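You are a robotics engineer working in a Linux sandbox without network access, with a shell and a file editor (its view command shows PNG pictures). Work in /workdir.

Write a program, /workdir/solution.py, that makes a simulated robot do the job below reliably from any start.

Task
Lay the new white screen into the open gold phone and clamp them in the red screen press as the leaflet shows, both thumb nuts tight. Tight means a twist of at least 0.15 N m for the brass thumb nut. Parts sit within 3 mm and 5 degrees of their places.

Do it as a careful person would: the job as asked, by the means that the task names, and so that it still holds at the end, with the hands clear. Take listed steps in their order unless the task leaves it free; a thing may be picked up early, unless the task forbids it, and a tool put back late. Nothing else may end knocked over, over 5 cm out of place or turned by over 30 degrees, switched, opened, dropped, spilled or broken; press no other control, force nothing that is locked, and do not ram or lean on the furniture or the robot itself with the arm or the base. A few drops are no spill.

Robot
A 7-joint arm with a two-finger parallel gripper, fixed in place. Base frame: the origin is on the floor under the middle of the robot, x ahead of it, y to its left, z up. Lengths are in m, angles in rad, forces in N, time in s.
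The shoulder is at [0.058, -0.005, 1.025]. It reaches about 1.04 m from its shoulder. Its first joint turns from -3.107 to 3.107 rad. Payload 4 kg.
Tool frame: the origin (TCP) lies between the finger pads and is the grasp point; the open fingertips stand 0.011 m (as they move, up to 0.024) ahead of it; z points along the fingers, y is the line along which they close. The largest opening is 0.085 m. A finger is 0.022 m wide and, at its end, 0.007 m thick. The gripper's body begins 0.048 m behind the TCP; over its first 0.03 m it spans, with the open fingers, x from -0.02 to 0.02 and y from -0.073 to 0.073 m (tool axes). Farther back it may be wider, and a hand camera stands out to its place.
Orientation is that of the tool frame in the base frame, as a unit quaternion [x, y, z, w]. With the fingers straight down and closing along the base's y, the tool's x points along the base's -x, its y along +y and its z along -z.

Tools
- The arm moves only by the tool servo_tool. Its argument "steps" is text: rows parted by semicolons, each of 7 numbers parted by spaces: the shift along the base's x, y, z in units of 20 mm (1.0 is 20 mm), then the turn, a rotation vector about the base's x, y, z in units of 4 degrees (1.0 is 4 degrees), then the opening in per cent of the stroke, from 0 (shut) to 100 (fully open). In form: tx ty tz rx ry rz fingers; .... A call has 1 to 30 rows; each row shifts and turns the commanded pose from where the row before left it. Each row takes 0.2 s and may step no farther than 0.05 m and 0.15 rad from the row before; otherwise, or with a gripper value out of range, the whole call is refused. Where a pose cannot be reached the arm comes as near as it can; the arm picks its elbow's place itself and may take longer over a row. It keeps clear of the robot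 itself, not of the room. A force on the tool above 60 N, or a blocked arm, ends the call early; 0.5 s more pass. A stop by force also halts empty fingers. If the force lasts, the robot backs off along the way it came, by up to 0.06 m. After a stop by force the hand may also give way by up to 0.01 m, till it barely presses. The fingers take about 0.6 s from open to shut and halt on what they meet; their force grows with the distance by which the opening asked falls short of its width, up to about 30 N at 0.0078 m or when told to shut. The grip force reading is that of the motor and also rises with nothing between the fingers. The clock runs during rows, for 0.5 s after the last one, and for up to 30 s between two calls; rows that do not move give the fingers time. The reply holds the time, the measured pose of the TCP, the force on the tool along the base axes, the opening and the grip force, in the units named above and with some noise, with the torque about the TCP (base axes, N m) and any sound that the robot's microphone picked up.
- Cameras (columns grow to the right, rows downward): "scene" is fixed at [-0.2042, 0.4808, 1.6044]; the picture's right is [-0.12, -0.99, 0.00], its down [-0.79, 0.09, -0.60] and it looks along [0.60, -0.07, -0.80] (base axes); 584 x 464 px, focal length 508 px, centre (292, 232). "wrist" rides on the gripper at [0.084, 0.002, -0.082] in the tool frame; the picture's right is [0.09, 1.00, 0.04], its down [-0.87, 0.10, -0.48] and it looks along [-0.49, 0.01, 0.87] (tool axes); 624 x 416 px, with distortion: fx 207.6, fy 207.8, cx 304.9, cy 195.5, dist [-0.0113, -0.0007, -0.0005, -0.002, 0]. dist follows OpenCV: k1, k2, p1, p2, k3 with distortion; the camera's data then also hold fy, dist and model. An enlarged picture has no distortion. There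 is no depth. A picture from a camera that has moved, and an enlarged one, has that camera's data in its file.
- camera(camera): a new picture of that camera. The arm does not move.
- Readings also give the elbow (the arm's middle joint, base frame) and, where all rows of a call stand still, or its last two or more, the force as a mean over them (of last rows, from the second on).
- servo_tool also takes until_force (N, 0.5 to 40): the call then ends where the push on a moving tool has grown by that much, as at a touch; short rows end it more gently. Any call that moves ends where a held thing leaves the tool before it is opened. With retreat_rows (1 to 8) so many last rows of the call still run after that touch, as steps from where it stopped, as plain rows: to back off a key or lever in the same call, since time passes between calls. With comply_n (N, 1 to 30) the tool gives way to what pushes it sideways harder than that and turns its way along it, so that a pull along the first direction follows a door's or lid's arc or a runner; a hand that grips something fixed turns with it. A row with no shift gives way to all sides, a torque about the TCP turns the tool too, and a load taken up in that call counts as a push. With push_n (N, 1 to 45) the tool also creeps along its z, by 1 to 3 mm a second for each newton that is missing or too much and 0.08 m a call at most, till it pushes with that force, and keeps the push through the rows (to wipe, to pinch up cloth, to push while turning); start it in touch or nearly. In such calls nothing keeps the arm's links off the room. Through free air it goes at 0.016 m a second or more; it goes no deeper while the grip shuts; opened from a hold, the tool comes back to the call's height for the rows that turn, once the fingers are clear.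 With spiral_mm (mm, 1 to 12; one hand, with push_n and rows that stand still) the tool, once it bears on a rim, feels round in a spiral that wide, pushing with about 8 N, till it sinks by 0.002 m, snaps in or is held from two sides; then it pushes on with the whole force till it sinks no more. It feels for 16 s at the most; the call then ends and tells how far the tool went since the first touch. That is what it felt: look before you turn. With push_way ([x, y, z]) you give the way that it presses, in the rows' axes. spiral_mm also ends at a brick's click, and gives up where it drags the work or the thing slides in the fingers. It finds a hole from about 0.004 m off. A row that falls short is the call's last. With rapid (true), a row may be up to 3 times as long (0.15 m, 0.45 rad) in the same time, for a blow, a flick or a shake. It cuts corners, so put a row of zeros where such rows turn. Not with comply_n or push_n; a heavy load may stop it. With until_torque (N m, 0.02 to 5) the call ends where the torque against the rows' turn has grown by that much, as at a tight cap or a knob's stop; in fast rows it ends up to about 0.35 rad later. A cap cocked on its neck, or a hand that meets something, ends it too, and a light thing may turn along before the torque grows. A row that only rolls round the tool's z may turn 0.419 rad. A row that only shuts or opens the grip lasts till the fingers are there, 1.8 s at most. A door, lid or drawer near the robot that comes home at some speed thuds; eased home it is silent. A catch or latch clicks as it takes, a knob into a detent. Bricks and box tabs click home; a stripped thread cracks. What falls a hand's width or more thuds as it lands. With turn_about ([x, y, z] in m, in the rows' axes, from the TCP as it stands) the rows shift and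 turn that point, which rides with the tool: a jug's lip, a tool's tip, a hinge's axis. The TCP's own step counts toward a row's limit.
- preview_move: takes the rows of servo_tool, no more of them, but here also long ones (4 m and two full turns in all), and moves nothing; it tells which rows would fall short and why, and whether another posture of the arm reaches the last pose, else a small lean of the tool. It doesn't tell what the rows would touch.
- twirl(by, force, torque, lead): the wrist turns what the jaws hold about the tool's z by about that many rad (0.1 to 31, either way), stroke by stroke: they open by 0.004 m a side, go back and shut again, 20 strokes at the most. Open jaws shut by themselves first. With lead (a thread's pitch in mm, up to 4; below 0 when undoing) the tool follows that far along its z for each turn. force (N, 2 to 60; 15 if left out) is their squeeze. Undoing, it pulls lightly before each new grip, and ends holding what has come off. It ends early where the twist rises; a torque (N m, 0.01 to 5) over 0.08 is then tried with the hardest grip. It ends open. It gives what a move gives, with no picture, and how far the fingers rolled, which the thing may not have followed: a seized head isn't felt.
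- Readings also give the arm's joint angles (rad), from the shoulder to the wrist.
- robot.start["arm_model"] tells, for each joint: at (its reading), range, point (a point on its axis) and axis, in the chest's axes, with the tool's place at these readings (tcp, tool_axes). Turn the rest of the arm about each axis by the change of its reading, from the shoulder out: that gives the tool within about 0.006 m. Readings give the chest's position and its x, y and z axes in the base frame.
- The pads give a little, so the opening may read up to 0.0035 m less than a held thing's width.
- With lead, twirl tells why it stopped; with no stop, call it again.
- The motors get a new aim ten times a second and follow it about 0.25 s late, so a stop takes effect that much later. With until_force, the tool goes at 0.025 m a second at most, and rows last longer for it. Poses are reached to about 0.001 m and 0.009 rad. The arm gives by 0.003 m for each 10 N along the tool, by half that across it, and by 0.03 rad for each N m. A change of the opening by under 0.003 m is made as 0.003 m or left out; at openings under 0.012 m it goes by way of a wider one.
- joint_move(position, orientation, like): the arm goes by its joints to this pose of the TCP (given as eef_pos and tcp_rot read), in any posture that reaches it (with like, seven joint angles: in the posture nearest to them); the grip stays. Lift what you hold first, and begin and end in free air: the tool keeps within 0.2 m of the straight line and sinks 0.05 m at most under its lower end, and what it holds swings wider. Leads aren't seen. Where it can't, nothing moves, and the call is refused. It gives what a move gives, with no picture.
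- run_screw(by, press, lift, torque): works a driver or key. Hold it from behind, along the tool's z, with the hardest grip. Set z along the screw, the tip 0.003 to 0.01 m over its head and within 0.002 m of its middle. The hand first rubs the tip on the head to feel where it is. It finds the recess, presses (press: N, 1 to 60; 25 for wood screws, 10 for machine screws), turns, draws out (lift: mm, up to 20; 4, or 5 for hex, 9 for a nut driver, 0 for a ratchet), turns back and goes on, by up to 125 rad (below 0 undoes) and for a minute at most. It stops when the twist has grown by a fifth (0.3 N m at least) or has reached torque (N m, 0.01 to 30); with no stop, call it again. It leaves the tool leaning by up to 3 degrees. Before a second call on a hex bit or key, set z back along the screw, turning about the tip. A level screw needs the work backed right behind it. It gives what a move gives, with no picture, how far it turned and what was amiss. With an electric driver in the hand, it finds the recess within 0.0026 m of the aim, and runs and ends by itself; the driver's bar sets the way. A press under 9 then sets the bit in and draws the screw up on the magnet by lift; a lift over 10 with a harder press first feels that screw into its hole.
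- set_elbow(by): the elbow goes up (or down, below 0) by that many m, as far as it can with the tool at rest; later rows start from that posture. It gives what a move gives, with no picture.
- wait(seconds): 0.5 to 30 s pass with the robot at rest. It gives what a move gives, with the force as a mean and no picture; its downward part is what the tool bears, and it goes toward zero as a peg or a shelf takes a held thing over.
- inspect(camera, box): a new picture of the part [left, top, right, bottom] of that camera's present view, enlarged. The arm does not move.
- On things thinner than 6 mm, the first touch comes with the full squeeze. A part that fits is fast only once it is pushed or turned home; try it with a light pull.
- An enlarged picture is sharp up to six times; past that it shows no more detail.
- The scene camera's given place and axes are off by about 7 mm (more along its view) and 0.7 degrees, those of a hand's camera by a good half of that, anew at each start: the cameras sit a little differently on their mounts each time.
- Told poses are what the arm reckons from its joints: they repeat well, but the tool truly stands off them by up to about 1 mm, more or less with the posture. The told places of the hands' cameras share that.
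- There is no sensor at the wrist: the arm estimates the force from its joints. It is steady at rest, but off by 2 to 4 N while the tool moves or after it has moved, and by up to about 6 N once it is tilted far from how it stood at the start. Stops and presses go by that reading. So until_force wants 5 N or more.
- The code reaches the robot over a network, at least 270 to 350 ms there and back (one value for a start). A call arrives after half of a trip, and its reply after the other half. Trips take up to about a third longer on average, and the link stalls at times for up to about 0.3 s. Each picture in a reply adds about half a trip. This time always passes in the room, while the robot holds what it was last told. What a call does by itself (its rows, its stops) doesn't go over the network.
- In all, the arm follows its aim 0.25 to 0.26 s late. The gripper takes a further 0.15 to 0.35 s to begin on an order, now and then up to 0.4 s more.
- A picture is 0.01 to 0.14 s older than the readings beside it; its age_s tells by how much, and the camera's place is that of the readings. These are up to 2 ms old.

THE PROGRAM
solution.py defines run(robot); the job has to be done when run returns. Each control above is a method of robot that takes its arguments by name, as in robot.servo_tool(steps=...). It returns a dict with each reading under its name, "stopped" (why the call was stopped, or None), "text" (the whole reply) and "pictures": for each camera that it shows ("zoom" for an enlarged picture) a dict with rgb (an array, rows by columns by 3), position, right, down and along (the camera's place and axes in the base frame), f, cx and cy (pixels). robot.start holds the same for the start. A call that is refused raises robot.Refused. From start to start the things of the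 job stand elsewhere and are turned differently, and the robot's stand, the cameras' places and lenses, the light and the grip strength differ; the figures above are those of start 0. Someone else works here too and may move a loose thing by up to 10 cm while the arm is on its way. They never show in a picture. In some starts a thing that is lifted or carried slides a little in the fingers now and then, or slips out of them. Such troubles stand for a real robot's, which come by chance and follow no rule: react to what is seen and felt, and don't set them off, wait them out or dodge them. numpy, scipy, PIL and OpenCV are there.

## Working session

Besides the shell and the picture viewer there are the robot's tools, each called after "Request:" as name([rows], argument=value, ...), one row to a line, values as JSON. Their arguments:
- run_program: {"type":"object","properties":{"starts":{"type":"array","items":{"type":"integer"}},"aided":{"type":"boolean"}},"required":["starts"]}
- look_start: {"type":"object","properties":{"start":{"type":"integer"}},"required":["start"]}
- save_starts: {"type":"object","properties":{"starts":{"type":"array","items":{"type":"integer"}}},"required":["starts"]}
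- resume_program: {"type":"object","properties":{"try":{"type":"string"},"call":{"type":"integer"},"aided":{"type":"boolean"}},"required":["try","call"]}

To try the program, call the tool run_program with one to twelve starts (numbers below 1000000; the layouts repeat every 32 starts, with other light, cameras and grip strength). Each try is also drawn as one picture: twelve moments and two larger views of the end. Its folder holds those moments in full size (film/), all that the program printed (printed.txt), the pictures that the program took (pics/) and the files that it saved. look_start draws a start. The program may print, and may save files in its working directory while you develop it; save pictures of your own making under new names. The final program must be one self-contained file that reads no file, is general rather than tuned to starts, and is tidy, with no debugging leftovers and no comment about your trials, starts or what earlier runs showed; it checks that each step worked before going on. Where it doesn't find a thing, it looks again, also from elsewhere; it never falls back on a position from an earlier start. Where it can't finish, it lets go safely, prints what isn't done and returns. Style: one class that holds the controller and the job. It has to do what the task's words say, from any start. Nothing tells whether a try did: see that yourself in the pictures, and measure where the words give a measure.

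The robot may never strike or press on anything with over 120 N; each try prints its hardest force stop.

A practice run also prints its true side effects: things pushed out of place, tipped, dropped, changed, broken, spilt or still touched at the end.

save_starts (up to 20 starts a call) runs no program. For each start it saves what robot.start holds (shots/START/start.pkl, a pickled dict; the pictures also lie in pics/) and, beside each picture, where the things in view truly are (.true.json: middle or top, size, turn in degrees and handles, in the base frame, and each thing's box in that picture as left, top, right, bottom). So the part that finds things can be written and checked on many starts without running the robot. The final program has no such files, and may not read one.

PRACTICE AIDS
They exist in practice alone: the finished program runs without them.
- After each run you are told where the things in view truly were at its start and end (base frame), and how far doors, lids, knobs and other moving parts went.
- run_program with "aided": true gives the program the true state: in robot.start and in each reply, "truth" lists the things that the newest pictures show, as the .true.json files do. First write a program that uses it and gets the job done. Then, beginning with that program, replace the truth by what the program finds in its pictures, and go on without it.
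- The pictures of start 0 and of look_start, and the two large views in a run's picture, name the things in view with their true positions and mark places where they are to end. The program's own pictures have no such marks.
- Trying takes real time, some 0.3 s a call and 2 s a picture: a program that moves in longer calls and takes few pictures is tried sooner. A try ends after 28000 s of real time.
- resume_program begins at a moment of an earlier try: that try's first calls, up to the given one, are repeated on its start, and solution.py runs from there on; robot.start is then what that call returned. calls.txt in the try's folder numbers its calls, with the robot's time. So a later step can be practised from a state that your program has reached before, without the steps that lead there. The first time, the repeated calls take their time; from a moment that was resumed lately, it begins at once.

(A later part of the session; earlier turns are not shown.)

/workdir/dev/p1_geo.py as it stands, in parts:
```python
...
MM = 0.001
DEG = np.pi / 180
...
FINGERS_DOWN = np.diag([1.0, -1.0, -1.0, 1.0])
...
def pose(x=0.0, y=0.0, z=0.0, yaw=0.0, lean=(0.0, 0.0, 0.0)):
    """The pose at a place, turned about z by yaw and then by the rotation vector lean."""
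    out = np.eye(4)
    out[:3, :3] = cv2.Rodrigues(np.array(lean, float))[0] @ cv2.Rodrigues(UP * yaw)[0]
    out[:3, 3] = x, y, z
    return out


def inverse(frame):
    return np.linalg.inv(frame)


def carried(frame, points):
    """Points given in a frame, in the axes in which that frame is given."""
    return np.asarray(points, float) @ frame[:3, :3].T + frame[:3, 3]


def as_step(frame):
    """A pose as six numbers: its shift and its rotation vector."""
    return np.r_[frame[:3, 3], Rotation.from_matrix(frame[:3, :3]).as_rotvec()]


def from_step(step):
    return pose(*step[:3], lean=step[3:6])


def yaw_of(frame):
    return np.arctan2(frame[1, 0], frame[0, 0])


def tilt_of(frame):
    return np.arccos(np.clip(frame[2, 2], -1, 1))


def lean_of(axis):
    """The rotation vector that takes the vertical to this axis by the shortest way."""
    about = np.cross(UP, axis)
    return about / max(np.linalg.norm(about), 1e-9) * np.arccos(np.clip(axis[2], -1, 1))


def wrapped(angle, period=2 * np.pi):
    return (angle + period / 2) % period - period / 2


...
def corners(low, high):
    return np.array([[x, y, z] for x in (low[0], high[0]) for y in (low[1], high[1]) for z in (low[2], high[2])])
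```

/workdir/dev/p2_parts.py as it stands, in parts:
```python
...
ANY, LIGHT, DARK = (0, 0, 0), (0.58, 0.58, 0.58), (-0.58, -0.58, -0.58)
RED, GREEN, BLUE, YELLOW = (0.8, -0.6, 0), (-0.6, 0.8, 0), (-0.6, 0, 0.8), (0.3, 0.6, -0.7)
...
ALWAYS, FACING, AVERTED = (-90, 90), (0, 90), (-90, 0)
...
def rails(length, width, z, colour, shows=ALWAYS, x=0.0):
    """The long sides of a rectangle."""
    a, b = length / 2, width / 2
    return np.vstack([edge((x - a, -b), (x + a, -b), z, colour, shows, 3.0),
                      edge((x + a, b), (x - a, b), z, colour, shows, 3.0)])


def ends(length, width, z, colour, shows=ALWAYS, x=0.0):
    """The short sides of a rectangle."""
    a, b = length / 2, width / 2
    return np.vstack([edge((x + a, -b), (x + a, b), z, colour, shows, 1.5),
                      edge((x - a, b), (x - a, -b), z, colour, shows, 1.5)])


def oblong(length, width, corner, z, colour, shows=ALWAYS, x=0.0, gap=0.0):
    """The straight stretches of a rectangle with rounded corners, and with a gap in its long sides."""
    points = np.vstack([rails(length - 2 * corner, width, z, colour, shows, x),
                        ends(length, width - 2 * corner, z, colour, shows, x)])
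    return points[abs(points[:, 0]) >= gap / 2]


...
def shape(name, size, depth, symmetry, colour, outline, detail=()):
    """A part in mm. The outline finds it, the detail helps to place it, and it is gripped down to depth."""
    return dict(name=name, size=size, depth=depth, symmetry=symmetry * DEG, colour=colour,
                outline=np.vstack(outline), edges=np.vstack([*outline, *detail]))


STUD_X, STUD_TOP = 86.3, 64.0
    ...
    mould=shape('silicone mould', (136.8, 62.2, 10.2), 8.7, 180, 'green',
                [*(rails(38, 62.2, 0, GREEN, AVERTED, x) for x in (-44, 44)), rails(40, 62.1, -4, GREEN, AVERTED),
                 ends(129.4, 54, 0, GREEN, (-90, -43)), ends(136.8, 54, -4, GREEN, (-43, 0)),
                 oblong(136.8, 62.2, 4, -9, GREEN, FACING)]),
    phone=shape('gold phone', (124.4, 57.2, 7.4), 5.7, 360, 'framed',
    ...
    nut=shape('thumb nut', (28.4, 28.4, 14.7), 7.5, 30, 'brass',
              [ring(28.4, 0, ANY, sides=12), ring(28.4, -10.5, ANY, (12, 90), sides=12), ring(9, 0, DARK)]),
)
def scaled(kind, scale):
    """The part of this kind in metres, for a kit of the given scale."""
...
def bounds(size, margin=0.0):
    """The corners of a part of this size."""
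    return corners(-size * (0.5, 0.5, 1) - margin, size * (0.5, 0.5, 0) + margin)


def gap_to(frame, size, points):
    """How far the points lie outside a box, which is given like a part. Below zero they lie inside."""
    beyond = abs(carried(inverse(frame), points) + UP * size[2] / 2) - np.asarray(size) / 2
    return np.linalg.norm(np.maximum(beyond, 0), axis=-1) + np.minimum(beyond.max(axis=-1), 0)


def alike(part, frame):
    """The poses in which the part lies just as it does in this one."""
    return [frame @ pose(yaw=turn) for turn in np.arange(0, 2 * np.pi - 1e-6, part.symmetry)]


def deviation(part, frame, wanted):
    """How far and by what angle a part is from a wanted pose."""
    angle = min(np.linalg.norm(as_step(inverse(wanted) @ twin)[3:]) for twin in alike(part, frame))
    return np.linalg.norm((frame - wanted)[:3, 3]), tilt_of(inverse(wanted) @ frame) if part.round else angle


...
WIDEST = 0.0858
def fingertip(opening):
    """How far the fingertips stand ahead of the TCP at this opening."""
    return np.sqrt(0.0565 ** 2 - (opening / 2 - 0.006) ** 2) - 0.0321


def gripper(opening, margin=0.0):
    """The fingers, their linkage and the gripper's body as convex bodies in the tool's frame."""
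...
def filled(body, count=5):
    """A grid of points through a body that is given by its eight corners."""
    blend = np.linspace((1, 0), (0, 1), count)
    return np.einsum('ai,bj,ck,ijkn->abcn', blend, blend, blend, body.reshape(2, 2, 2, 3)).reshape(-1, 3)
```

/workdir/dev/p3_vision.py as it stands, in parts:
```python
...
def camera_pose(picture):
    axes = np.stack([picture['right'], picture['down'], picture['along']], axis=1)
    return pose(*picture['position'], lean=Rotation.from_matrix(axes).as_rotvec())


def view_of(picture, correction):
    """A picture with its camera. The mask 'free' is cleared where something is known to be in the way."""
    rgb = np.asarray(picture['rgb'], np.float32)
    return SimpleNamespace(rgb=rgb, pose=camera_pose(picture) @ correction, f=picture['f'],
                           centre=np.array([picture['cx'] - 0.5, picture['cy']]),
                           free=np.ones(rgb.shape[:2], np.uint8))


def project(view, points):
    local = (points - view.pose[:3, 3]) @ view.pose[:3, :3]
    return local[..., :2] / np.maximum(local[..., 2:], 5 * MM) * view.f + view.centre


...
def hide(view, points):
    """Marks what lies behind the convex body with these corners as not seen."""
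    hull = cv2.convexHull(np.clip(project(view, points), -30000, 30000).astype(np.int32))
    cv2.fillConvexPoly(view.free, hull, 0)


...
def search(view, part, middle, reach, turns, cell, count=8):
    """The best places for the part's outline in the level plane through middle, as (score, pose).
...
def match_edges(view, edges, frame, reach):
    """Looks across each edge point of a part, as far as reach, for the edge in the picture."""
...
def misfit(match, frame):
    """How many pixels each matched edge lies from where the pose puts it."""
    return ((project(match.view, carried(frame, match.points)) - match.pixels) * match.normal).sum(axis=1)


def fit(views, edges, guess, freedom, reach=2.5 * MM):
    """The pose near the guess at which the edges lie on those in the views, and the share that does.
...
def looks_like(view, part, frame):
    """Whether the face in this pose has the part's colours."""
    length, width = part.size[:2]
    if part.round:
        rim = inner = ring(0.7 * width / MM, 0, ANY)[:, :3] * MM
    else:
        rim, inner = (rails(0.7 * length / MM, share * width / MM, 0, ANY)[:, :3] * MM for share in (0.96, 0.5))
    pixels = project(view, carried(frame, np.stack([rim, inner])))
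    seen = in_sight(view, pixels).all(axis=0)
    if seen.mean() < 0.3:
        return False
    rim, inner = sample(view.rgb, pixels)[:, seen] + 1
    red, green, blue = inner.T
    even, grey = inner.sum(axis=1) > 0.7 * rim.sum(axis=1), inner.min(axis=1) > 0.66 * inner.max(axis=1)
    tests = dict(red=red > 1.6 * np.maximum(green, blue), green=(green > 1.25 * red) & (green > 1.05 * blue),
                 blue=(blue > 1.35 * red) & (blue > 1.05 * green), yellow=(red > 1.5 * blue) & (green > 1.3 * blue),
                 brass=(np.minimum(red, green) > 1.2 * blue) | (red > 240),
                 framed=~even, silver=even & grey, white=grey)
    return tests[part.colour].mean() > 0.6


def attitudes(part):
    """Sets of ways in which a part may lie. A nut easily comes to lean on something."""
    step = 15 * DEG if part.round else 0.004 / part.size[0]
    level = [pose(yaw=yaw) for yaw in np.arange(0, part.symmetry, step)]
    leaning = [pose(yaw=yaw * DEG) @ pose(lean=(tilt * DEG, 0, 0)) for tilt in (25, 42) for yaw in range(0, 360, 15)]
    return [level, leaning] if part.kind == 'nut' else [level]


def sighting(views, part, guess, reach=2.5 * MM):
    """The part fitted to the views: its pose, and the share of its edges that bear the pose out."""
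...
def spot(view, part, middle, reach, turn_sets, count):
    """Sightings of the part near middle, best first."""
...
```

View /workdir/v/a.png

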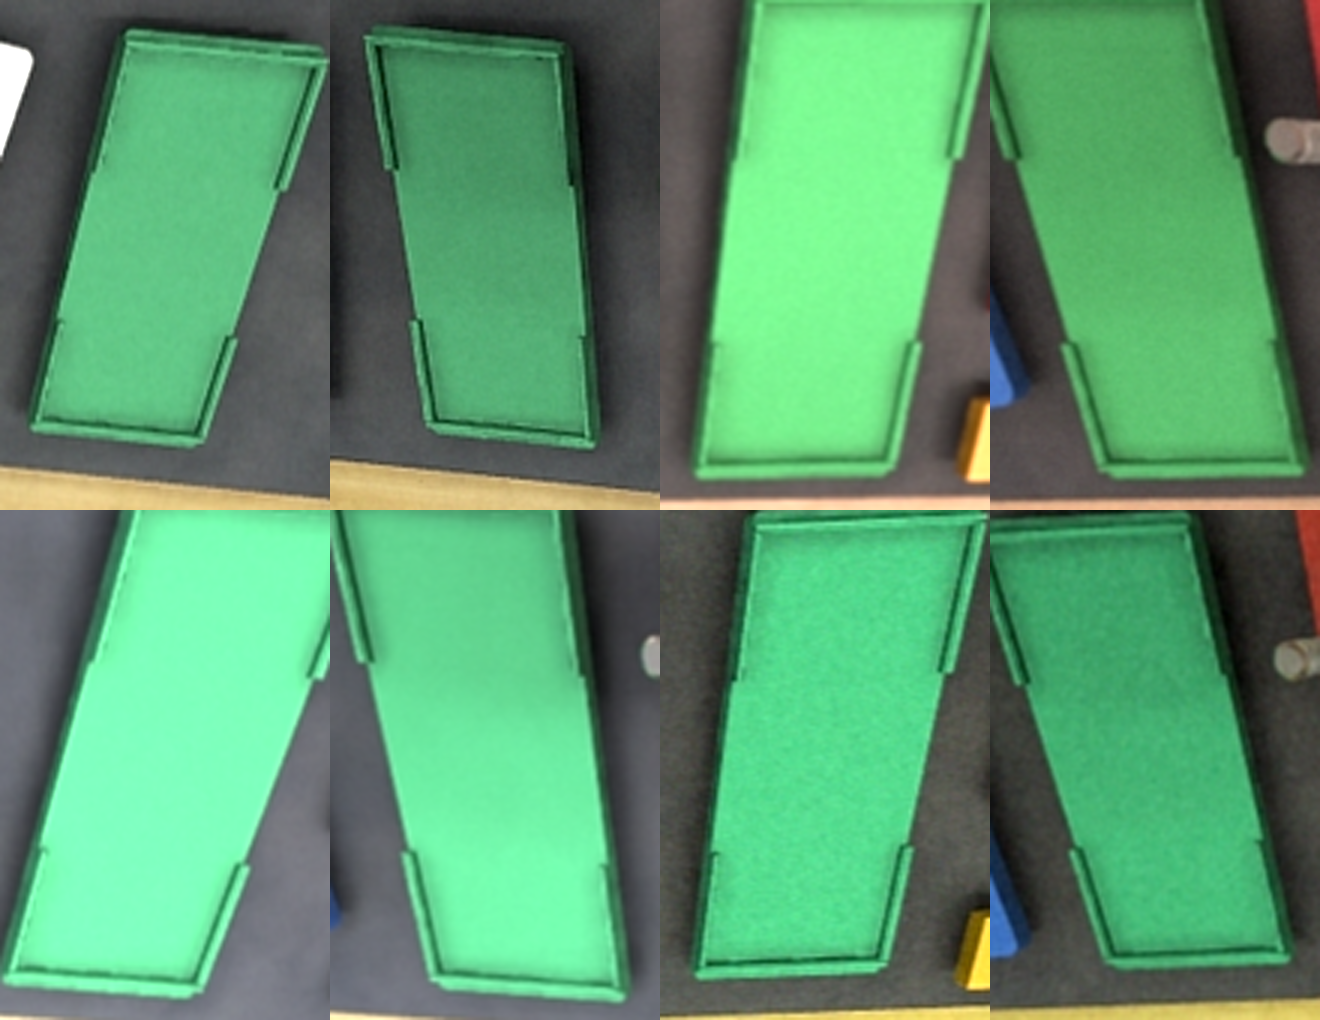

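```bash
cd /workdir && python3 - <<'E'
s=open('dev/p2_parts.py').read()
s=s.replace('''[*(rails(38, 62.2, 0, GREEN, AVERTED, x) for x in (-44, 44)), rails(40, 62.1, -4, GREEN, AVERTED),
                 ends(129.4, 54, 0, GREEN, (-90, -43)), ends(136.8, 54, -4, GREEN, (-43, 0)),
                 oblong(136.8, 62.2, 4, -9, GREEN, FACING)]''','''[rails(38, 62.2, 0, GREEN, x=-44), rails(38, 62.2, 0, GREEN, x=44), rails(40, 62.2, -4, GREEN),
                 ends(129, 54, 0, GREEN, (-90, -43)), ends(136.7, 54, -4, GREEN, (-43, 0)),
                 ends(136.7, 54, -6, GREEN, FACING)]''').replace('-10.5, ANY','-9.8, ANY')
open('dev/p2_parts.py','w').write(s)
s=open('dev/p3_vision.py').read()
s=s.replace('''    even, grey = inner.sum(axis=1) > 0.7 * rim.sum(axis=1), inner.min(axis=1) > 0.66 * inner.max(axis=1)
''','''    even = inner.sum(axis=1) > 0.7 * rim.sum(axis=1)
    pale = (inner.min(axis=1) > 0.6 * inner.max(axis=1)) & (green > 1.4 * np.percentile(view.rgb[::6, ::6, 1], 5))
''').replace('even & grey, white=grey','even & pale, white=pale')
open('dev/p3_vision.py','w').write(s)
E
python3 dev/t3.py | grep -A1 -E '^(mould|nut)' | cut -c1-260; python3 dev/t5.py | tr ';' '\n' | grep -E 'mould|Xplate' | tr '\n' ';'
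cat > dev/p4_job.py <<'E'
# ----------------------------------------------------------------------------------------- the job

# The stack from the bottom up, with the height of each top face over the press's base in mm.
STACK = dict(mould=10.2, phone=13.6, screen=15.2, pad=23.5, plate=29.8, bar=38.2)
KIT = [*STACK, 'washer', 'washer', 'nut', 'nut']
WORKING_HEIGHT = 0.78
TOUCH = 6.0
PITCH = 1.25
TIGHT = 0.3


class Job:
    """Drives the robot through the job. A step that fails raises RuntimeError with the reason."""

    def __init__(self, robot):
        self.robot = robot
        self.reading = robot.start
        self.opening = WIDEST
        self.lens = robot.start['pictures']['wrist']
        self.mount = inverse(self.tool) @ camera_pose(self.lens)
        self.correction = np.eye(4)
        model = robot.start['arm_model']
        joints = np.array([*model['point'][1::2], model['tcp']])
        self.shoulder = joints[0] + robot.start['chest position']
        upper_arm, forearm, self.hand_length = np.linalg.norm(np.diff(joints, axis=0), axis=1)
        self.arm_length = upper_arm + forearm - 0.014
        self.press, self.scale = None, 0.95
        self.wanted = list(KIT)
        self.loose, self.laid, self.held = [], [], None

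    # -------------------------------------------------------------------------------------- moving

    @property
    def tool(self):
        return pose(*self.reading['eef_pos'], lean=Rotation.from_quat(self.reading['tcp_rot']).as_rotvec())

    def follow(self, poses, **options):
        """Runs through the poses, a row for each. Tells whether nothing stopped the arm."""
        at = self.tool
        for first in range(0, len(poses), 30):
            rows = []
            for goal in poses[first:first + 30]:
                shift, turn = (goal - at)[:3, 3], as_step(goal @ inverse(at))[3:]
                row = *shift / 0.02, *turn / (4 * DEG), 100 * self.opening / WIDEST
                rows.append(' '.join(f'{number:.4f}' for number in row))
                at = goal
            self.reading = self.robot.servo_tool(steps='; '.join(rows), **options)
            self.check_hold()
            if self.reading['stopped']:
                return False
        return True

    def bearing(self, tool, roll=0.0):
        """A tool pose as place, yaw and lean. The yaw is counted so that the wrist's roll is near roll."""
        lean = lean_of(-tool[:3, 2])
        yaw = yaw_of(pose(lean=-lean) @ tool)
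        near = self.azimuth(tool) + roll
        return np.r_[tool[:3, 3], near + wrapped(yaw - near), lean]

    def azimuth(self, frame):
        return np.arctan2(*(frame[:3, 3] - self.shoulder)[1::-1])

    def way(self, stops, pace):
        """Poses from here through the stops, which never take the wrist through the end of its range."""
        marks = [self.bearing(self.tool, self.reading['joint angles'][6]), *map(self.bearing, stops)]
        poses = []
        for start, end in zip(marks, marks[1:]):
            change = end - start
            count = max(np.linalg.norm(change[:3]) / pace, (abs(change[3]) + np.linalg.norm(change[4:])) / 0.14)
            poses += [pose(*mark[:4], mark[4:]) @ FINGERS_DOWN for mark in np.linspace(start, end, int(count) + 2)[1:]]
        return poses

    def move(self, *stops, pace=0.015):
        """Goes through free air."""
        if not self.follow(self.way(stops, pace) + [stops[-1]]):
            raise RuntimeError(f"the arm was stopped: {self.reading['stopped']}")

    def settle(self, goal, tolerance=0.35 * MM):
        """Goes to the pose as exactly as the joints allow."""
        for _ in range(4):
            self.move(goal, pace=0.01)
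            if np.linalg.norm(as_step(inverse(goal) @ self.tool) * (1, 1, 1, 0.02, 0.04, 0.06)) < tolerance:
                break
            tolerance *= 1.25

    def feel(self, goal, force=TOUCH):
        """Goes slowly toward the pose. Tells whether the hand met something."""
        return not self.follow(self.way([goal], 2 * MM), until_force=force)

    def rise(self, height):
        self.move(self.within_reach(pose(z=height) @ self.tool), pace=0.01)

    def overreach(self, tool):
        """By how much the arm is too short for this pose, as a vector."""
        arm = tool[:3, 3] - self.hand_length * tool[:3, 2] - self.shoulder
        return arm * max(0.0, 1 - self.arm_length / np.linalg.norm(arm))

    def within_reach(self, tool):
        return pose(*-self.overreach(tool)) @ tool

    def studs(self):
        """The poses of the studs' tips."""
        return [self.on_press(side * STUD_X, STUD_TOP) for side in (-1, 1)]

    def on_press(self, x, z):
        return self.press @ pose(x * self.scale * MM, 0, z * self.scale * MM)

    def obstacles(self):
        """Boxes round the bench, the leaflet, the clutter behind it, the press and the parts."""
        boxes = [(self.press @ pose(z=-0.014 * self.scale - 0.005), (3, 3, 0.1)),
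                 (self.press @ pose(-0.035, 0.131, 0.113, lean=(63 * DEG, 0, 0)), (0.44, 0.31, 0.1)),
                 (self.press @ pose(0, 0.42, 0.17), (3, 0.4, 0.2)),
                 (self.press, scaled('press', self.scale).size)]
        boxes += [(stud, (0.01, 0.01, 0.06)) for stud in self.studs()]
        return boxes + [(item.pose, item.part.size) for item in self.loose + self.laid]

    def clearance(self, tools, opening):
        """How near the hand and what it holds come to anything, for each of these poses."""
        camera = corners((-0.022, -0.04, -0.05), (0.022, 0.04, 0.015)) + self.mount[:3, 3]
        points = [filled(body, 4) for body in (*gripper(opening), camera)]
        if self.held:
            points.append(carried(self.held.pose, filled(bounds(self.held.part.size), 9)[::9]))
        points = np.vstack(points)
        swept = np.stack([carried(tool, points) for tool in tools])
        return np.min([gap_to(frame, size, swept).min(axis=1) for frame, size in self.obstacles()], axis=0)

    def strain(self, tool):
        """A cost for poses that stretch the arm, wind up the wrist or lean the hand."""
        bearing = self.bearing(tool)
        roll, lean = abs(bearing[3] - self.azimuth(tool)), np.linalg.norm(bearing[4:])
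        short = np.linalg.norm(self.overreach(pose(z=0.03) @ tool))
        return short / (2 * MM) + 0.2 * roll + 20 * max(0, roll - 140 * DEG) + 2 * lean + 20 * max(0, lean - 40 * DEG)

    def travel(self, goal):
        """Goes to the pose by the shortest and lowest way that is clear."""
        start, routes = self.tool, [[goal]]
        local = [inverse(self.press) @ end for end in (start, goal)]
        for lane in (None, -0.02, -0.06):
            for extra in (0, 0.02, 0.04, 0.07, 0.1):
                height = max(start[2, 3], goal[2, 3]) - self.press[2, 3] + extra
                over = [pose(0, 0 if lane is None else lane - end[1, 3], height - end[2, 3]) @ end for end in local]
                routes.append([*(self.within_reach(self.press @ stop) for stop in over), goal])

        def length(route):
            legs = np.diff([stop[:3, 3] for stop in (start, *route)], axis=0)
            return np.linalg.norm(legs * (1, 1, 2), axis=1).sum()

        best = -np.inf, routes[0]
        enough = min(0.012, *self.clearance([start, goal], self.opening) - 1 * MM)
        for route in sorted(routes, key=length):
            room = self.clearance(self.way(route, 0.012), self.opening).min()
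            best = max(best, (room, route), key=lambda option: option[0])
            if room >= enough:
                break
        self.move(*best[1], pace=0.02 if self.held else 0.03)

    # -------------------------------------------------------------------------------------- seeing

    def look(self, points, level=None):
        """An enlarged picture of these points. What hides things at the given level is masked."""
        camera = SimpleNamespace(pose=self.tool @ self.mount @ self.correction, f=self.lens['f'],
                                 centre=np.array([self.lens['cx'], self.lens['cy']]))
        pixels, size = project(camera, points), np.array(self.lens['rgb'].shape[1::-1])
        low = np.clip(pixels.min(axis=0), 0, size - 40)
        box = [int(side) for side in (*low, *np.clip(pixels.max(axis=0), low + 40, size))]
        view = view_of(self.robot.inspect(camera='wrist', box=box)['pictures']['zoom'], self.correction)
        for body in gripper(self.reading['width'], 1 * MM)[1:]:
            hide(view, carried(self.tool, body))
        for stud in self.studs():
            if level is not None and level < stud[2, 3]:
                hide(view, carried(stud, bounds(np.array([0.009, 0.009, stud[2, 3] - level]))))
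        return view

    def look_at(self, part, frame, margin):
        return self.look(carried(frame, bounds(part.size + (2 * margin, 2 * margin, 0))), frame[2, 3])

    def over_press(self, x, y, height, turn):
        return self.within_reach(self.press @ pose(x, y, height, turn * DEG) @ FINGERS_DOWN)

    def find_press(self):
        """Finds the press roughly, in the scene camera or else from the hand."""
        turns = [pose(yaw=yaw * DEG) for yaw in range(0, 180, 4)]
        for azimuth in (None, 0.0, 0.8, -0.8):
            if azimuth is not None:
                self.move(pose(yaw=azimuth) @ pose(0.42, 0, self.shoulder[2] + 0.1, 2.0) @ FINGERS_DOWN, pace=0.03)
            for camera in ('scene', 'wrist'):
                view = view_of(self.robot.camera(camera=camera)['pictures'][camera], np.eye(4))
                found = [(score, frame) for part in (scaled('press', scale) for scale in (0.88, 0.95, 1.02))
                         for score, frame in search(view, part, pose(0.45, 0, WORKING_HEIGHT), (0.45, 0.75), turns,
                                                    4 * MM, 30) if score > 0.6 and looks_like(view, part, frame)]
                if found:
                    frame = max(found, key=lambda each: each[0])[1]
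                    self.press = frame @ pose(yaw=np.pi * (frame[:2, 1] @ frame[:2, 3] < 0))
                    return
        raise RuntimeError('the press is nowhere to be seen')

    def match_press(self, doubt):
        """The press's edges in a new picture, where it may lie that far from its believed place."""
        part = scaled('press', self.scale)
        view = self.look(np.vstack([carried(self.press, bounds(part.size + (2 * doubt, 2 * doubt, 0))),
                                    *(carried(stud, bounds(np.full(3, 0.015))) for stud in self.studs())]))
        turns = [pose(yaw=yaw) for yaw in np.arange(-4 * doubt, 4 * doubt, 0.02)]
        found = [each for z in np.arange(-doubt, doubt, 0.004)
                 for each in search(view, part, self.press @ pose(z=z), (doubt, doubt), turns, 1.3 * MM, 1)]
        if not found:
            return None
        frame, _ = fit([view], part.outline, max(found, key=lambda each: each[0])[1], [0.01] * 6)
        frame, share = fit([view], part.edges, frame, [0.01] * 6, 1.3 * MM)
        match = match_edges(view, part.edges, frame, 0.8 * MM)
        if share < 0.55:
            return None
        match.points, match.told = match.points / self.scale, view.pose @ inverse(self.correction)
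        return match

    def adjust(self, matches, level):
        """Finds the hand camera's true place, the press's pose and the kit's scale from the matched edges."""
        def errors(numbers):
            correction, press, scale = from_step(numbers[:6]), pose(*numbers[6:10]), numbers[10]
            press[:3, :3] *= scale
            for match in matches:
                match.view.pose = match.told @ correction
            edges = np.concatenate([misfit(match, press) * match.weight for match in matches])
            felt = 0 if level is None else (numbers[8] - level) / 1e-5
            return np.r_[edges / (1 + (edges / 0.5) ** 2) ** 0.25, numbers[:6] / 0.005, (scale - 0.95) / 0.05, felt]

        guess = np.r_[as_step(self.correction), self.press[:3, 3], yaw_of(self.press), self.scale]
        numbers = least_squares(errors, guess, x_scale=0.01, max_nfev=60).x
        self.correction, self.press, self.scale = from_step(numbers[:6]), pose(*numbers[6:10]), numbers[10]

    def touch_press(self):
        """The height of the press's base, felt with the fingertips."""
        self.opening = 0.05
        self.move(self.over_press(0, 0, fingertip(self.opening) + 0.025, 0))
        for depth in (0.05, 0.01):
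            if not self.feel(pose(z=-depth) @ self.tool):
                raise RuntimeError('the press could not be felt')
            level = self.tool[2, 3] - fingertip(self.reading['width'])
            self.rise(0.004)
        self.opening = WIDEST
        return level

    def calibrate(self):
        """Looks at the press from all sides and touches it."""
        matches, level = [], None
        for x, y, height, turn in ((0, -0.04, 0.2, 90), (0.03, -0.03, 0.11, 180), (0, -0.04, 0.11, 90),
                                   (-0.03, -0.03, 0.11, 0), (0, 0, 0.05, 0), (0, 0, 0.05, 180)):
            if height < 0.1 and level is None:
                if len(matches) < 3:
                    raise RuntimeError('the press could not be measured')
                level = self.touch_press()
                self.adjust(matches, level)
            self.travel(self.over_press(x, y, height, turn))
            match = self.match_press((0.05, 0.025, 0.012)[min(len(matches), 2)])
            if match:
                matches.append(match)
                self.adjust(matches, level)

    def survey(self, thorough=False):
        """Looks down along the bench and notes where the parts lie that are still wanted."""
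        stations = (-0.38, -0.13, 0.13, 0.38) if thorough else (-0.27, 0, 0.29)
        feet = (-0.012, 0.008, 0.028, 0.045) if thorough else (-0.011,)
        side = np.copysign(1, (inverse(self.press) @ self.tool)[0, 3])
        self.opening, found = WIDEST, []
        for x in sorted(stations, key=lambda station: -side * station):
            camera = self.press @ pose(x, -0.1 if thorough else -0.06, 0.3) @ FINGERS_DOWN
            self.travel(self.within_reach(camera @ inverse(self.mount)))
            reach = (0.2, 0.2) if thorough else (0.2, 0.15)
            view = self.look(carried(self.press @ pose(x, -0.015), bounds(np.array([*reach, 0]) * 2, 0.01)), self.press[2, 3])
            for part in (scaled(kind, self.scale) for kind in dict.fromkeys(self.wanted)):
                for foot in feet:
                    found += spot(view, part, self.press @ pose(x, -0.015, foot + part.size[2]), reach, attitudes(part), 25)
        self.loose = []
        for item in sorted(found, key=lambda each: -each.share):
            missing = self.wanted.count(item.part.kind) - sum(other.part.kind == item.part.kind for other in self.loose)
            if missing and self.plausible(item):
                self.loose.append(item)

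    def plausible(self, item):
        """Whether a sighting lies on the bench and is not a piece of some other known part."""
        inside = any(gap_to(other.pose @ pose(z=0.02 * (other.part.round or other.part.kind == item.part.kind)),
                            other.part.size + (0, 0, 0.04), item.pose[:3, 3]) < 0.5 * item.part.size[2]
                     for other in self.loose + self.laid)
        return not inside and -0.025 < item.pose[2, 3] - self.press[2, 3] < 0.09

    def take_from_list(self, kind):
        """The last sighting of a part of this kind. If there is none, the bench is searched."""
        for thorough in (None, False, True):
            if thorough is not None:
                self.survey(thorough)
            for index, item in enumerate(self.loose):
                if item.part.kind == kind:
                    return self.loose.pop(index)
        raise RuntimeError('it is nowhere to be seen')

    def measure(self, item, earlier=()):
        """Looks for a part near its last place. Earlier views help to tell which way it leans."""
        part, middle = item.part, pose(*item.pose[:3, 3])
        view = self.look_at(part, item.pose, 0.022)
        found = [sighting([view], part, item.pose), *spot(view, part, middle, (0.025, 0.025), attitudes(part), 2)]
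        found = [each for each in found if each.share > 0.75 and self.plausible(each)]
        return max(found, default=None, key=lambda each: each.share - 0.05 * tilt_of(each.pose) + sum(
            fit([old], part.edges, each.pose, [0.002] * 6, 1.2 * MM)[1] for old in earlier)), view

    def measure_held(self):
        """Finds how the part lies in the fingers now."""
        part, guess = self.held.part, self.tool @ self.held.pose
        view = self.look_at(part, guess, 0.012)
        best = sighting([view], part, guess, 2 * MM)
        if best.share < 0.85:
            closing = guess[:3, :3].T @ self.tool[:3, 1]
            swings = [[pose(lean=closing * swing * DEG)] for swing in range(-32, 33, 8)]
            best = max([best, *spot(view, part, guess, (0.025, 0.025), swings, 1)], key=lambda each: each.share)
        if best.share < 0.6:
            raise RuntimeError('it cannot be made out in the fingers')
        self.held.pose = inverse(self.tool) @ best.pose

    # ------------------------------------------------------------------------------------ handling

    def set_fingers(self, opening):
        self.opening = np.clip(opening, 0, WIDEST)
        self.follow([self.tool] * 2)

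    def check_hold(self):
        if self.held and self.reading['width'] < self.held.least:
            self.loose.insert(0, SimpleNamespace(part=self.held.part, pose=self.tool @ self.held.pose))
            self.held = None
            raise RuntimeError('it slipped from the fingers')

    def plan_grasp(self, item):
        """The tool pose in which the fingers take the part by its sides and stay above its underside."""
        part, options = item.part, []
        yaws = np.arange(0, 360, 15 if part.kind == 'washer' else 30 if part.round else 180) * DEG
        for yaw in yaws:
            for swing in np.arange(-44, 45, 4) * DEG:
                aside = np.clip(swing / (10 * DEG), -1, 1) * 0.006
                for shift in (0,) if part.round else (0, -0.009, 0.009):
                    depth = part.depth - (0.011 - abs(aside)) * abs(np.sin(swing))
                    tool = (item.pose @ pose(shift, 0, -depth, yaw) @ pose(lean=(0, swing, 0))
                            @ pose(-aside, 0, fingertip(part.size[1])) @ FINGERS_DOWN)
                    options.append((self.strain(tool) + 3 * abs(swing) + 0.5 * bool(swing) + 50 * abs(shift), tool))
        costs, tools = zip(*sorted(options, key=lambda option: option[0])[:120])
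        room = self.clearance(tools, part.size[1] + 0.01)
        return tools[np.argmin(np.array(costs) + np.maximum(0, 3 * MM - room) / MM)]

    def pick(self, kind):
        """Finds a part, grips it and lifts it a little."""
        item, views = self.take_from_list(kind), []
        part = item.part
        for _ in range(6):
            self.opening = part.size[1] + 0.024
            self.travel(self.plan_grasp(item) @ pose(z=-0.022 if views else -0.06))
            seen, view = self.measure(item, views[-1:])
            if not seen:
                self.survey()
                item, views = self.take_from_list(kind), []
                continue
            distance, angle = deviation(part, seen.pose, item.pose)
            item = seen
            if views and distance < 4 * MM and angle < 8 * DEG:
                return self.grip(item)
            views.append(view)
        raise RuntimeError('it could not be measured')

    def grip(self, item):
        part, grasp = item.part, self.plan_grasp(item)
        self.opening = part.size[1] + 0.01
        self.move(grasp @ pose(z=-part.depth - 0.004))
        if self.feel(grasp):
            raise RuntimeError('something is in the way of the fingers')
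        self.settle(grasp)
        self.set_fingers(part.size[1] - 0.009)
        if not -6 * MM < self.reading['width'] - part.size[1] < 3 * MM:
            raise RuntimeError('the fingers missed it')
        self.held = SimpleNamespace(part=part, pose=inverse(self.tool) @ item.pose,
                                    least=(self.reading['width'] + self.opening) / 2)
        self.rise(0.025)
        self.measure_held()

    def release(self):
        """Opens the fingers and draws the hand back."""
        self.held = None
        self.set_fingers(self.reading['width'] + 0.012)
        self.move(self.tool @ pose(z=-0.025), pace=0.01)

    def tool_for(self, place):
        """The tool pose that puts the held part at the place."""
        return place @ inverse(self.held.pose)

    def bring(self, place, height):
        """Carries the part to that height over its place. Returns the place, turned as suits the arm."""
        places = alike(self.held.part, place)
        tools = [self.tool_for(each) for each in places]
        room = self.clearance([pose(z=height) @ tool for tool in tools], self.opening + 0.02)
        costs = [self.strain(tool) + 0.2 * abs(self.bearing(tool)[3] - self.bearing(self.tool)[3]) for tool in tools]
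        place = places[np.argmin(costs + np.maximum(0, 8 * MM - room) / MM)]
        self.travel(self.tool_for(pose(z=height) @ place))
        for _ in range(3):
            before = self.held.pose
            self.measure_held()
            self.held.pose = min(alike(self.held.part, self.held.pose), key=lambda each: np.linalg.norm(each - before))
            self.move(self.tool_for(pose(z=height) @ place))
            if deviation(self.held.part, self.held.pose, before)[0] < 0.7 * MM:
                break
        return place

    def lower(self, place, entry):
        """Lowers the part by touch, beginning at the height where it enters. Returns how high it stays."""
        self.settle(self.tool_for(pose(z=entry) @ place))
        self.feel(self.tool_for(pose(z=-0.005) @ place))
        return (self.tool @ self.held.pose)[2, 3] - place[2, 3]

    def lay(self, kind, place):
        """Fetches a part, lays it in its place and checks how it lies."""
        self.pick(kind)
        part = self.held.part
        on_stud = kind in ('bar', 'washer')
        entry = self.studs()[0][2, 3] + part.size[2] - place[2, 3] + 0.003 if on_stud else 0.007
        place = self.bring(place, entry + (0.012 if on_stud else 0.02))
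        self.lower(place, entry)
        self.release()
        seen, _ = self.measure(SimpleNamespace(part=part, pose=place))
        if not seen:
            raise RuntimeError('it is not in its place')
        distance, angle = deviation(part, seen.pose, place)
        if distance > 2.2 * MM or angle > 3 * DEG:
            self.loose.insert(0, seen)
            raise RuntimeError('it does not lie true')
        self.laid.append(seen)
        self.wanted.remove(kind)

    def fit_nut(self, side):
        self.pick('nut')
        part = self.held.part
        place = self.bring(self.on_press(side * STUD_X, STUD_TOP) @ pose(z=part.size[2]), 0.015)
        self.lower(place @ pose(z=-0.01), 0.013)
        self.held = None
        for _ in range(6):
            self.reading = self.robot.twirl(by=31, force=15, torque=TIGHT, lead=PITCH)
            if self.reading['stopped']:
                break
        self.release()
        self.laid.append(SimpleNamespace(part=part, pose=place @ pose(z=-0.02)))
        self.wanted.remove('nut')

    def run(self):
        self.find_press()
        self.calibrate()
        for kind, height in STACK.items():
            self.lay(kind, self.on_press(0, height))
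        for side in (-1, 1):
            self.lay('washer', self.on_press(side * STUD_X, STACK['bar'] + 5.2))
        for side in (-1, 1):
            self.fit_nut(side)


def run(robot):
    Job(robot).run()
E
cat > dev/p9_debug.py <<'E'


# ======================================================================= development appendix
import pickle as _pk, traceback as _tb, time as _time
np.set_printoptions(suppress=True, precision=1, linewidth=200)
_F=[None]; _V=[]; _N=[0]; _T={}
def _log(*a):
    print(f'[{_N[0]}]',*a,file=_F[0],flush=True)
def _s(F): return as_step(F)*[1e3,1e3,1e3,57.3,57.3,57.3]
def _rel(j,F):
    L=inverse(j.press)@F; l=lean_of(L[:3,2]); return np.r_[L[:3,3]*1e3,l[:2]/DEG,yaw_of(pose(lean=-l)@L)/DEG]
class _R:
    def __init__(s,r): s.r=r; s.start=r.start; s.Refused=r.Refused
    def __getattr__(s,n):
        def f(**k):
            o=getattr(s.r,n)(**k); _N[0]+=1
            if 'eef_pos' in o:
                print(f"      .{_N[0]} {n} {({a:b for a,b in k.items() if a!='steps'}) or ''} t{o['clock']} p{np.array(o['eef_pos'])*1e3} F{o['wrist_force']} M{o['moment']} w{o['width']*1e3:.1f} g{o['grip_force']} j7 {o['joint angles'][6]}",file=_F[0])
                extra=[l for l in o['text'].split('\n') if l.split(':')[0] not in('clock','eef_pos','tcp_rot','wrist_force','moment','width','grip_force','joint angles','elbow','chest position','chest axes',"joints allow a turn about the tool's z of")]
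                if o['stopped'] or n!='servo_tool' or 'sound' in o['text']: _log('   >',o['stopped'],'|',' / '.join(extra)[:600])
            return o
        return f
def _wrap(name,after):
    orig=getattr(Job,name)
    def f(j,*a,**k):
        try: o=orig(j,*a,**k)
        except RuntimeError as e:
            if not getattr(e,'seen',0): _log('FAIL',name,e); e.seen=1
            raise
        t=after(j,o,*a,**k)
        if t is not None: _log(name,*t)
        return o
    setattr(Job,name,f)
def _keep(j,v,*a,**k):
    _V.append(dict(n=_N[0],rgb=v.rgb.astype(np.uint8),pose=v.pose.copy(),f=v.f,centre=v.centre,free=v.free,press=j.press,scale=j.scale,tool=j.tool,w=j.reading['width'],fits=[]))
def _it(j,i):
    if i is None: return 'None'
    _V[-1]['fits'].append((i.part.kind,i.pose)); return f'{i.part.kind} {_rel(j,i.pose)} q{i.share:.2f}'
def _held(j,o):
    F=j.tool@j.held.pose; _V[-1]['fits'].append((j.held.part.kind,F)); v=SimpleNamespace(**_V[-1]); v.rgb=v.rgb.astype(np.float32)
    L=inverse(pose(z=fingertip(j.reading['width']))@FINGERS_DOWN)@j.held.pose; l=lean_of(L[:3,2])
    return j.held.part.kind,np.r_[L[:3,3]*1e3,l[:2]/DEG,yaw_of(pose(lean=-l)@L)/DEG],f"q{sighting([v],j.held.part,F).share:.2f} w{j.reading['width']*1e3:.1f}/{j.held.part.size[1]*1e3:.1f}"
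_wrap('look',_keep)
_wrap('calibrate',lambda j,o:(_s(j.correction),j.press[:3,3]*1e3,round(yaw_of(j.press)/DEG,2),round(j.scale,4)))
_wrap('match_press',lambda j,o,*a:None if o else ('none',))
_wrap('survey',lambda j,o,*a,**k:(a,*['\n        '+_it(j,i) for i in j.loose]))
_wrap('measure',lambda j,o,*a,**k:(_it(j,o[0]),))
_wrap('measure_held',_held)
_wrap('lower',lambda j,o,*a,**k:(_rel(j,j.tool@j.held.pose),round(o*1e3,1)))
for _n in ('lay','pick','grip','fit_nut'): _wrap(_n,lambda *a,**k:None)
def run(robot):
    _F[0]=open('dbg.txt','w'); t0=_time.process_time(); j=Job(_R(robot))
    try: j.run()
    except Exception: _log(_tb.format_exc()); print(_tb.format_exc()[-300:])
    _log('END',j.reading['clock'],'cpu',round(_time.process_time()-t0)); _F[0].close(); _pk.dump(_V,open('views.pkl','wb'))
E
cat > dev/build.sh <<'E'
#!/bin/bash
cd /workdir; cat dev/p1_geo.py dev/p2_parts.py dev/p3_vision.py dev/p4_job.py > solution.py
[ "$1" = final ] || cat dev/p9_debug.py $@ >> solution.py
python3 -c "import solution"; rm -rf __pycache__
E
chmod +x dev/build.sh; dev/build.sh
```

```text
mould foot z [-7.16 -6.16 -6.98 -6.01 -6.   -7.42 -6.48] q [1.   0.99 1.   1.   1.   1.   1.  ] yaw [ 0.06 -0.36 -0.4 ]
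     x-64.5z0.0s-90,-43: -0.01±0.02; x-68.3z-4.0s-43,0: 0.02±0.02; x68.3z-6.0s0,90: 0.00±0.01; y31.1z-4.0s-90,90: -0.07±0.03; y31.1z0.0s-90,90: 0.01±0.02
--
nut foot z [-18.81 -18.92 -19.4  -18.44 -19.39 -19.47 -20.27 -20.11 -18.8  -18.62 -19.63 -13.16] q [1.   1.   0.99 1.   0.99 1.   1.   1.   1.   1.   1.   1.  ] yaw [14.95 14.8  14.94]
     ring c-0.6 x0 s-90,90 x+: -0.01±0.04; ring c-0.6 x0 s-90,90 x-: -0.00±0.02; ring c-0.6 x0 s-90,90 y: -0.01±0.03; ring c0.0 x0 s-90,90 x+: 0.02±0.02; ring c0.0 x0 s-90,90 x-: 0.03±0.02; ring c0.0 x0 s-90,90 y: 0.02±0.01; ring c0.0 x0 s12,90 x+: -0.06±0.03;
4 mould 1.00 d1 z1 t1; mould 1.00 d1 z2 t0; Xplate 0.73 d139 z-51 t5; Xplate 0.70 d122 z-52 t5; Xplate 0.65 d21 z-2 t1; Xplate 0.75 d257 z-10 t1; Xplate 0.72 d48 z-7 t3; Xplate 0.70 d255 z-6 t0;9 mould 0.99 d1 z1 t1; mould 1.00 d1 z1 t1; Xplate 0.61 d54 z-7 t1; Xplate 0.64 d84 z10 t2; Xplate 0.61 d75 z-6 t1;24 mould 0.99 d4 z-5 t3; mould 1.00 d1 z1 t1; Xplate 0.69 d70 z19 t1; Xplate 0.71 d14 z-4 t1; Xplate 0.62 d51 z3 t1; Xplate 0.62 d54 z4 t3; Xplate 0.79 d35 z-1 t0; Xplate 0.70 d220 z3 t1; Xplate 0.69 d201 z10 t1; Xplate 0.63 d51 z7 t3;13 mould 0.99 d2 z-5 t4; mould 1.00 d2 z1 t0; Xplate 0.63 d20 z-1 t2; Xplate 0.73 d78 z3 t1; Xplate 0.66 d199 z4 t0; Xplate 0.66 d192 z3 t1;5 mould 1.00 d1 z1 t0; mould 1.00 d0 z1 t0; Xplate 0.75 d12 z9 t2; Xplate 0.64 d48 z-6 t1; Xplate 0.75 d311 z-5 t1; Xplate 0.74 d86 z-5 t4; Xplate 0.71 d286 z-4 t1; Xplate 0.68 d47 z-2 t1; Xplate 0.66 d47 z-3 t1;16 mould 1.00 d2 z1 t0; mould 1.00 d1 z1 t1; Xplate 0.75 d136 z-3 t2; Xplate 0.70 d136 z-60 t1; Xplate 0.67 d15 z-4 t3; Xplate 0.81 d207 z4 t1; Xplate 0.79 d230 z-1 t1;
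```

Request:
run_program(starts=[0], aided=true)

```text
start 0: the program ran to its end; ended at 58 s after 25 calls; force stops 0; side effects: none; picture: runs/007_start0/film.png
truly, at the start (base frame, m): green silicone mould middle [0.275, 0.553, 0.779], turned 45.0 degrees; open gold phone middle [0.482, 0.322, 0.777], turned 61.0 degrees; new white screen middle [0.156, 0.675, 0.775], turned 33.0 degrees; blue foam pad middle [0.197, 0.607, 0.778], turned 23.0 degrees; silver pressure plate middle [0.549, 0.275, 0.777], turned -128.0 degrees; yellow cross bar middle [0.344, 0.403, 0.778], turned -45.0 degrees; white washer middle [0.624, 0.26, 0.776], turned -36.0 degrees; white washer middle [0.651, 0.224, 0.776], turned 120.0 degrees; brass thumb nut middle [0.666, 0.325, 0.769], turned -169.0 degrees; brass thumb nut middle [0.613, 0.086, 0.769], turned -10.0 degrees; water bottle cap middle [0.773, 0.27, 0.928], turned -43.0 degrees; water bottle middle [0.773, 0.27, 0.847], turned -43.0 degrees
truly, at the end (base frame, m): green silicone mould middle [0.275, 0.553, 0.779], turned 45.0 degrees; open gold phone middle [0.482, 0.322, 0.777], turned 61.0 degrees; new white screen middle [0.156, 0.675, 0.775], turned 33.0 degrees; blue foam pad middle [0.197, 0.607, 0.778], turned 23.0 degrees; silver pressure plate middle [0.549, 0.275, 0.777], turned -128.0 degrees; yellow cross bar middle [0.344, 0.403, 0.778], turned -45.0 degrees; white washer middle [0.624, 0.26, 0.776], turned -36.0 degrees; white washer middle [0.651, 0.224, 0.776], turned 120.0 degrees; brass thumb nut middle [0.666, 0.325, 0.769], turned -169.0 degrees; brass thumb nut middle [0.613, 0.086, 0.769], turned -10.0 degrees; water bottle cap middle [0.773, 0.27, 0.928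], turned -43.0 degrees; water bottle middle [0.773, 0.27, 0.847], turned -43.0 degrees; screen cloth middle [0.735, 0.409, 0.762], its own corners [[0.627, 0.407, 0.762], [0.734, 0.305, 0.762], [0.838, 0.41, 0.762], [0.731, 0.511, 0.762]], 100% lying open; red screen press middle [0.404, 0.464, 0.806], turned -45.0 degrees; long black board middle [0.384, 0.444, 0.768], turned -45.0 degrees; leaflet middle [0.493, 0.602, 0.894], turned -45.0 degrees
truly, parts that move: UV lamp start key slides from 0 (shut) to 1 (open) mm: -0 at the start, -0 to -0 on the way, -0 at the end; warming plate dial turns from 0 (shut) to 180 (open) degrees: 106.6 at the start, 106.6 to 106.6 on the way, 106.6 at the end
on.py", line 892, in f
    o=getattr(s.r,n)(**k); _N[0]+=1
           ~~~~~~~~~~~~^^
Refused: 100.4087 is not a number from 0 to 100
```

```bash
cd /workdir && sed -i 's|100 \* self.opening / WIDEST|100 * min(1, self.opening / WIDEST)|; s|self.opening = np.clip(opening, 0, WIDEST)|self.opening = opening|' dev/p4_job.py && dev/build.sh; wc -l dev/p[1-4]*.py; grep -v '^      \.' runs/007_start0/dbg.txt | cut -c1-260 | head -20
```

```text
   77 dev/p1_geo.py
  146 dev/p2_parts.py
  196 dev/p3_vision.py
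  457 dev/p4_job.py
  876 total
[11]    > stopped in row 16: the force on the tool changed by as much as was asked; the commanded pose now lies on the row's line, as far along as the tool got | stopped in row 16: the force on the tool changed by as much as was asked; the commanded pose now l
[13]    > stopped in row 6: the force on the tool changed by as much as was asked; the commanded pose now lies on the row's line, as far along as the tool got | stopped in row 6: the force on the tool changed by as much as was asked; the commanded pose now lie
[18] calibrate [ 1.8 -1.4 -4.4  0.3  0.2 -0.1] [404.3 463.2 781.3] -44.89 0.9992
[24] survey (False,) 
        mould [-155.5  -28.     4.    -0.1   -0.8   89.9] q1.00 
        screen [-325.4  -25.5   -3.8   -0.1   -0.    78. ] q1.00 
        pad [-247.9  -44.     2.2   -0.6   -0.2   68.1] q1.00 
        bar [ -0.1 -85.3   1.8  -1.1  -0.1   0. ] q1.00 
        phone [156.4 -47.1   1.1  -0.5   0.4 105.7] q1.00 
        plate [235.9 -32.3  -0.2  -0.6   0.5  97. ] q1.00 
        washer [299.9   9.1   1.8   3.1  -1.4  -0. ] q1.00 
        nut [ 415.  -120.3   -5.4   -2.4    0.7   36. ] q0.97 
        washer [343.4   3.1   1.6   3.8  -2.8   0. ] q0.95 
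        nut [ 283.    85.7   -4.8   -1.    -0.8 -167.9] q0.94
[24] Traceback (most recent call last):
  File "solution.py", line 929, in run
    try: j.run()
         ~~~~~^^
  File "solution.py", line 868, in run
    self.lay(kind, self.on_press(0, height))
```

Request:
run_program(starts=[0], aided=true)

```text
start 0: the program ran to its end; ended at 75 s after 35 calls; force stops 0; side effects: sp mould is still touched; picture: runs/008_start0/film.png
truly, at the start (base frame, m): green silicone mould middle [0.275, 0.553, 0.779], turned 45.0 degrees; open gold phone middle [0.482, 0.322, 0.777], turned 61.0 degrees; new white screen middle [0.156, 0.675, 0.775], turned 33.0 degrees; blue foam pad middle [0.197, 0.607, 0.778], turned 23.0 degrees; silver pressure plate middle [0.549, 0.275, 0.777], turned -128.0 degrees; yellow cross bar middle [0.344, 0.403, 0.778], turned -45.0 degrees; white washer middle [0.624, 0.26, 0.776], turned -36.0 degrees; white washer middle [0.651, 0.224, 0.776], turned 120.0 degrees; brass thumb nut middle [0.666, 0.325, 0.769], turned -169.0 degrees; brass thumb nut middle [0.613, 0.086, 0.769], turned -10.0 degrees; water bottle cap middle [0.773, 0.27, 0.928], turned -43.0 degrees; water bottle middle [0.773, 0.27, 0.847], turned -43.0 degrees
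truly, at the end (base frame, m): green silicone mould middle [0.275, 0.553, 0.794], turned 45.0 degrees; open gold phone middle [0.482, 0.322, 0.777], turned 61.0 degrees; new white screen middle [0.156, 0.675, 0.775], turned 33.0 degrees; blue foam pad middle [0.197, 0.607, 0.778], turned 23.0 degrees; silver pressure plate middle [0.549, 0.275, 0.777], turned -128.0 degrees; yellow cross bar middle [0.344, 0.403, 0.778], turned -45.0 degrees; white washer middle [0.624, 0.26, 0.776], turned -36.0 degrees; brass thumb nut middle [0.613, 0.086, 0.769], turned -10.0 degrees; long black board middle [0.384, 0.444, 0.768], turned -45.0 degrees; red screen press middle [0.404, 0.464, 0.806], turned -45.0 degrees; leaflet middle [0.493, 0.602, 0.894], turned -45.0 degrees; white phone middle [0.271, 0.811, 0.765], turned 45.0 degrees; warming plate switch middle [0.41, 0.865, 0.801], turned to -14.0 degrees (shut -14.0, open 14.0); warming plate dial middle [0.363, 0.902, 0.801], turned to 106.6 degrees (shut 0.0, open 180.0); charger lead middle [0.261, 0.937, 0.765]; battery tester middle [0.568, 0.818, 0.802], turned -45.0 degrees
truly, parts that move: UV lamp start key slides from 0 (shut) to 1 (open) mm: -0 at the start, -0 to -0 on the way, -0 at the end; warming plate dial turns from 0 (shut) to 180 (open) degrees: 106.6 at the start, 106.6 to 106.6 on the way, 106.6 at the end; warming plate switch turns from -14 (shut) to 14 (open) degrees: -14 at the start, -14 to -14 on the way, -14 at the end
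tops[-1]]):
           ~~~~~~~~~~~^^^^^^^^^^^^^^^^^^^^^^^^^^^^^^^^^^^^^
  File "solution.py", line 467, in follow
    self.check_hold()
    ~~~~~~~~~~~~~~~^^
  File "solution.py", line 746, in check_hold
    raise RuntimeError('it slipped from the fingers')
RuntimeError: it slipped from the fingers
```

```bash
cd /workdir && grep -A16 '^      \.25 ' runs/008_start0/dbg.txt | cut -c1-260;  grep -E '^      \.1[0-4] ' runs/008_start0/dbg.txt | cut -c1-200
```

```text
      .25 servo_tool  t61.1 p[273.  555.1 854.8] F[0.3, -1.1, 0.4] M[0.12, 0.14, -0.04] w85.1 g0.0 j7 -0.525
[26] measure mould [-154.6  -28.1    3.3   -0.1   -0.1   90. ] q0.92
      .27 servo_tool  t63.1 p[275.2 552.4 816.9] F[0.4, -0.8, 1.3] M[0.1, -0.04, -0.14] w85.1 g0.0 j7 -0.51
[28] measure mould [-154.8  -27.4    2.8   -0.4   -0.1   90. ] q1.00
      .29 servo_tool  t65.5 p[269.9 546.8 807.2] F[1.3, -0.8, -0.1] M[0.16, 0.21, -0.17] w72.4 g0.0 j7 -0.518
      .30 servo_tool {'until_force': 6.0} t67.7 p[269.  546.6 793.4] F[0.7, -1.2, -0.6] M[0.2, 0.19, -0.11] w72.0 g0.1 j7 -0.522
      .31 servo_tool  t69.0 p[269.1 546.7 793.8] F[0.6, -1.0, -0.9] M[0.14, 0.2, -0.11] w72.0 g0.0 j7 -0.515
      .32 servo_tool  t70.2 p[268.9 546.7 794.7] F[0.3, -0.7, -0.9] M[0.06, 0.11, -0.11] w72.4 g0.0 j7 -0.522
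      .33 servo_tool  t71.4 p[268.9 546.5 793.7] F[0.7, -0.6, -1.1] M[0.07, 0.11, -0.14] w72.0 g0.0 j7 -0.522
      .34 servo_tool  t73.0 p[268.9 546.6 794.1] F[0.7, -0.6, -0.3] M[0.06, 0.11, -0.13] w61.9 g25.3 j7 -0.522
      .35 servo_tool  t75.1 p[269.1 547.1 818.9] F[-0.8, -1.1, -1.7] M[0.16, -0.24, 0.0] w55.7 g11.3 j7 -0.518
[35] FAIL grip it slipped from the fingers
[35] Traceback (most recent call last):
  File "solution.py", line 929, in run
    try: j.run()
         ~~~~~^^
  File "solution.py", line 868, in run
      .10 servo_tool  t21.3 p[404.1 463.  824.8] F[0.1, -0.5, 0.8] M[0.15, 0.02, -0.08] w50.0 g0.1 j7 -1.648
      .11 servo_tool {'until_force': 6.0} t25.3 p[404.6 463.4 802.2] F[1.0, -1.4, 0.9] M[0.26, 0.27, -0.01] w50.3 g0.4 j7 -1.642
      .12 servo_tool  t26.5 p[404.4 463.  806.4] F[0.1, -1.0, -0.7] M[0.31, 0.04, 0.01] w50.0 g0.0 j7 -1.644
      .13 servo_tool {'until_force': 6.0} t28.5 p[404.5 463.5 802.5] F[0.4, -0.9, 0.7] M[0.23, 0.16, 0.02] w50.3 g0.8 j7 -1.642
      .14 servo_tool  t29.7 p[404.  463.1 806.7] F[-0.4, -0.9, -0.8] M[0.22, 0.14, 0.01] w50.3 g0.1 j7 -1.644
```

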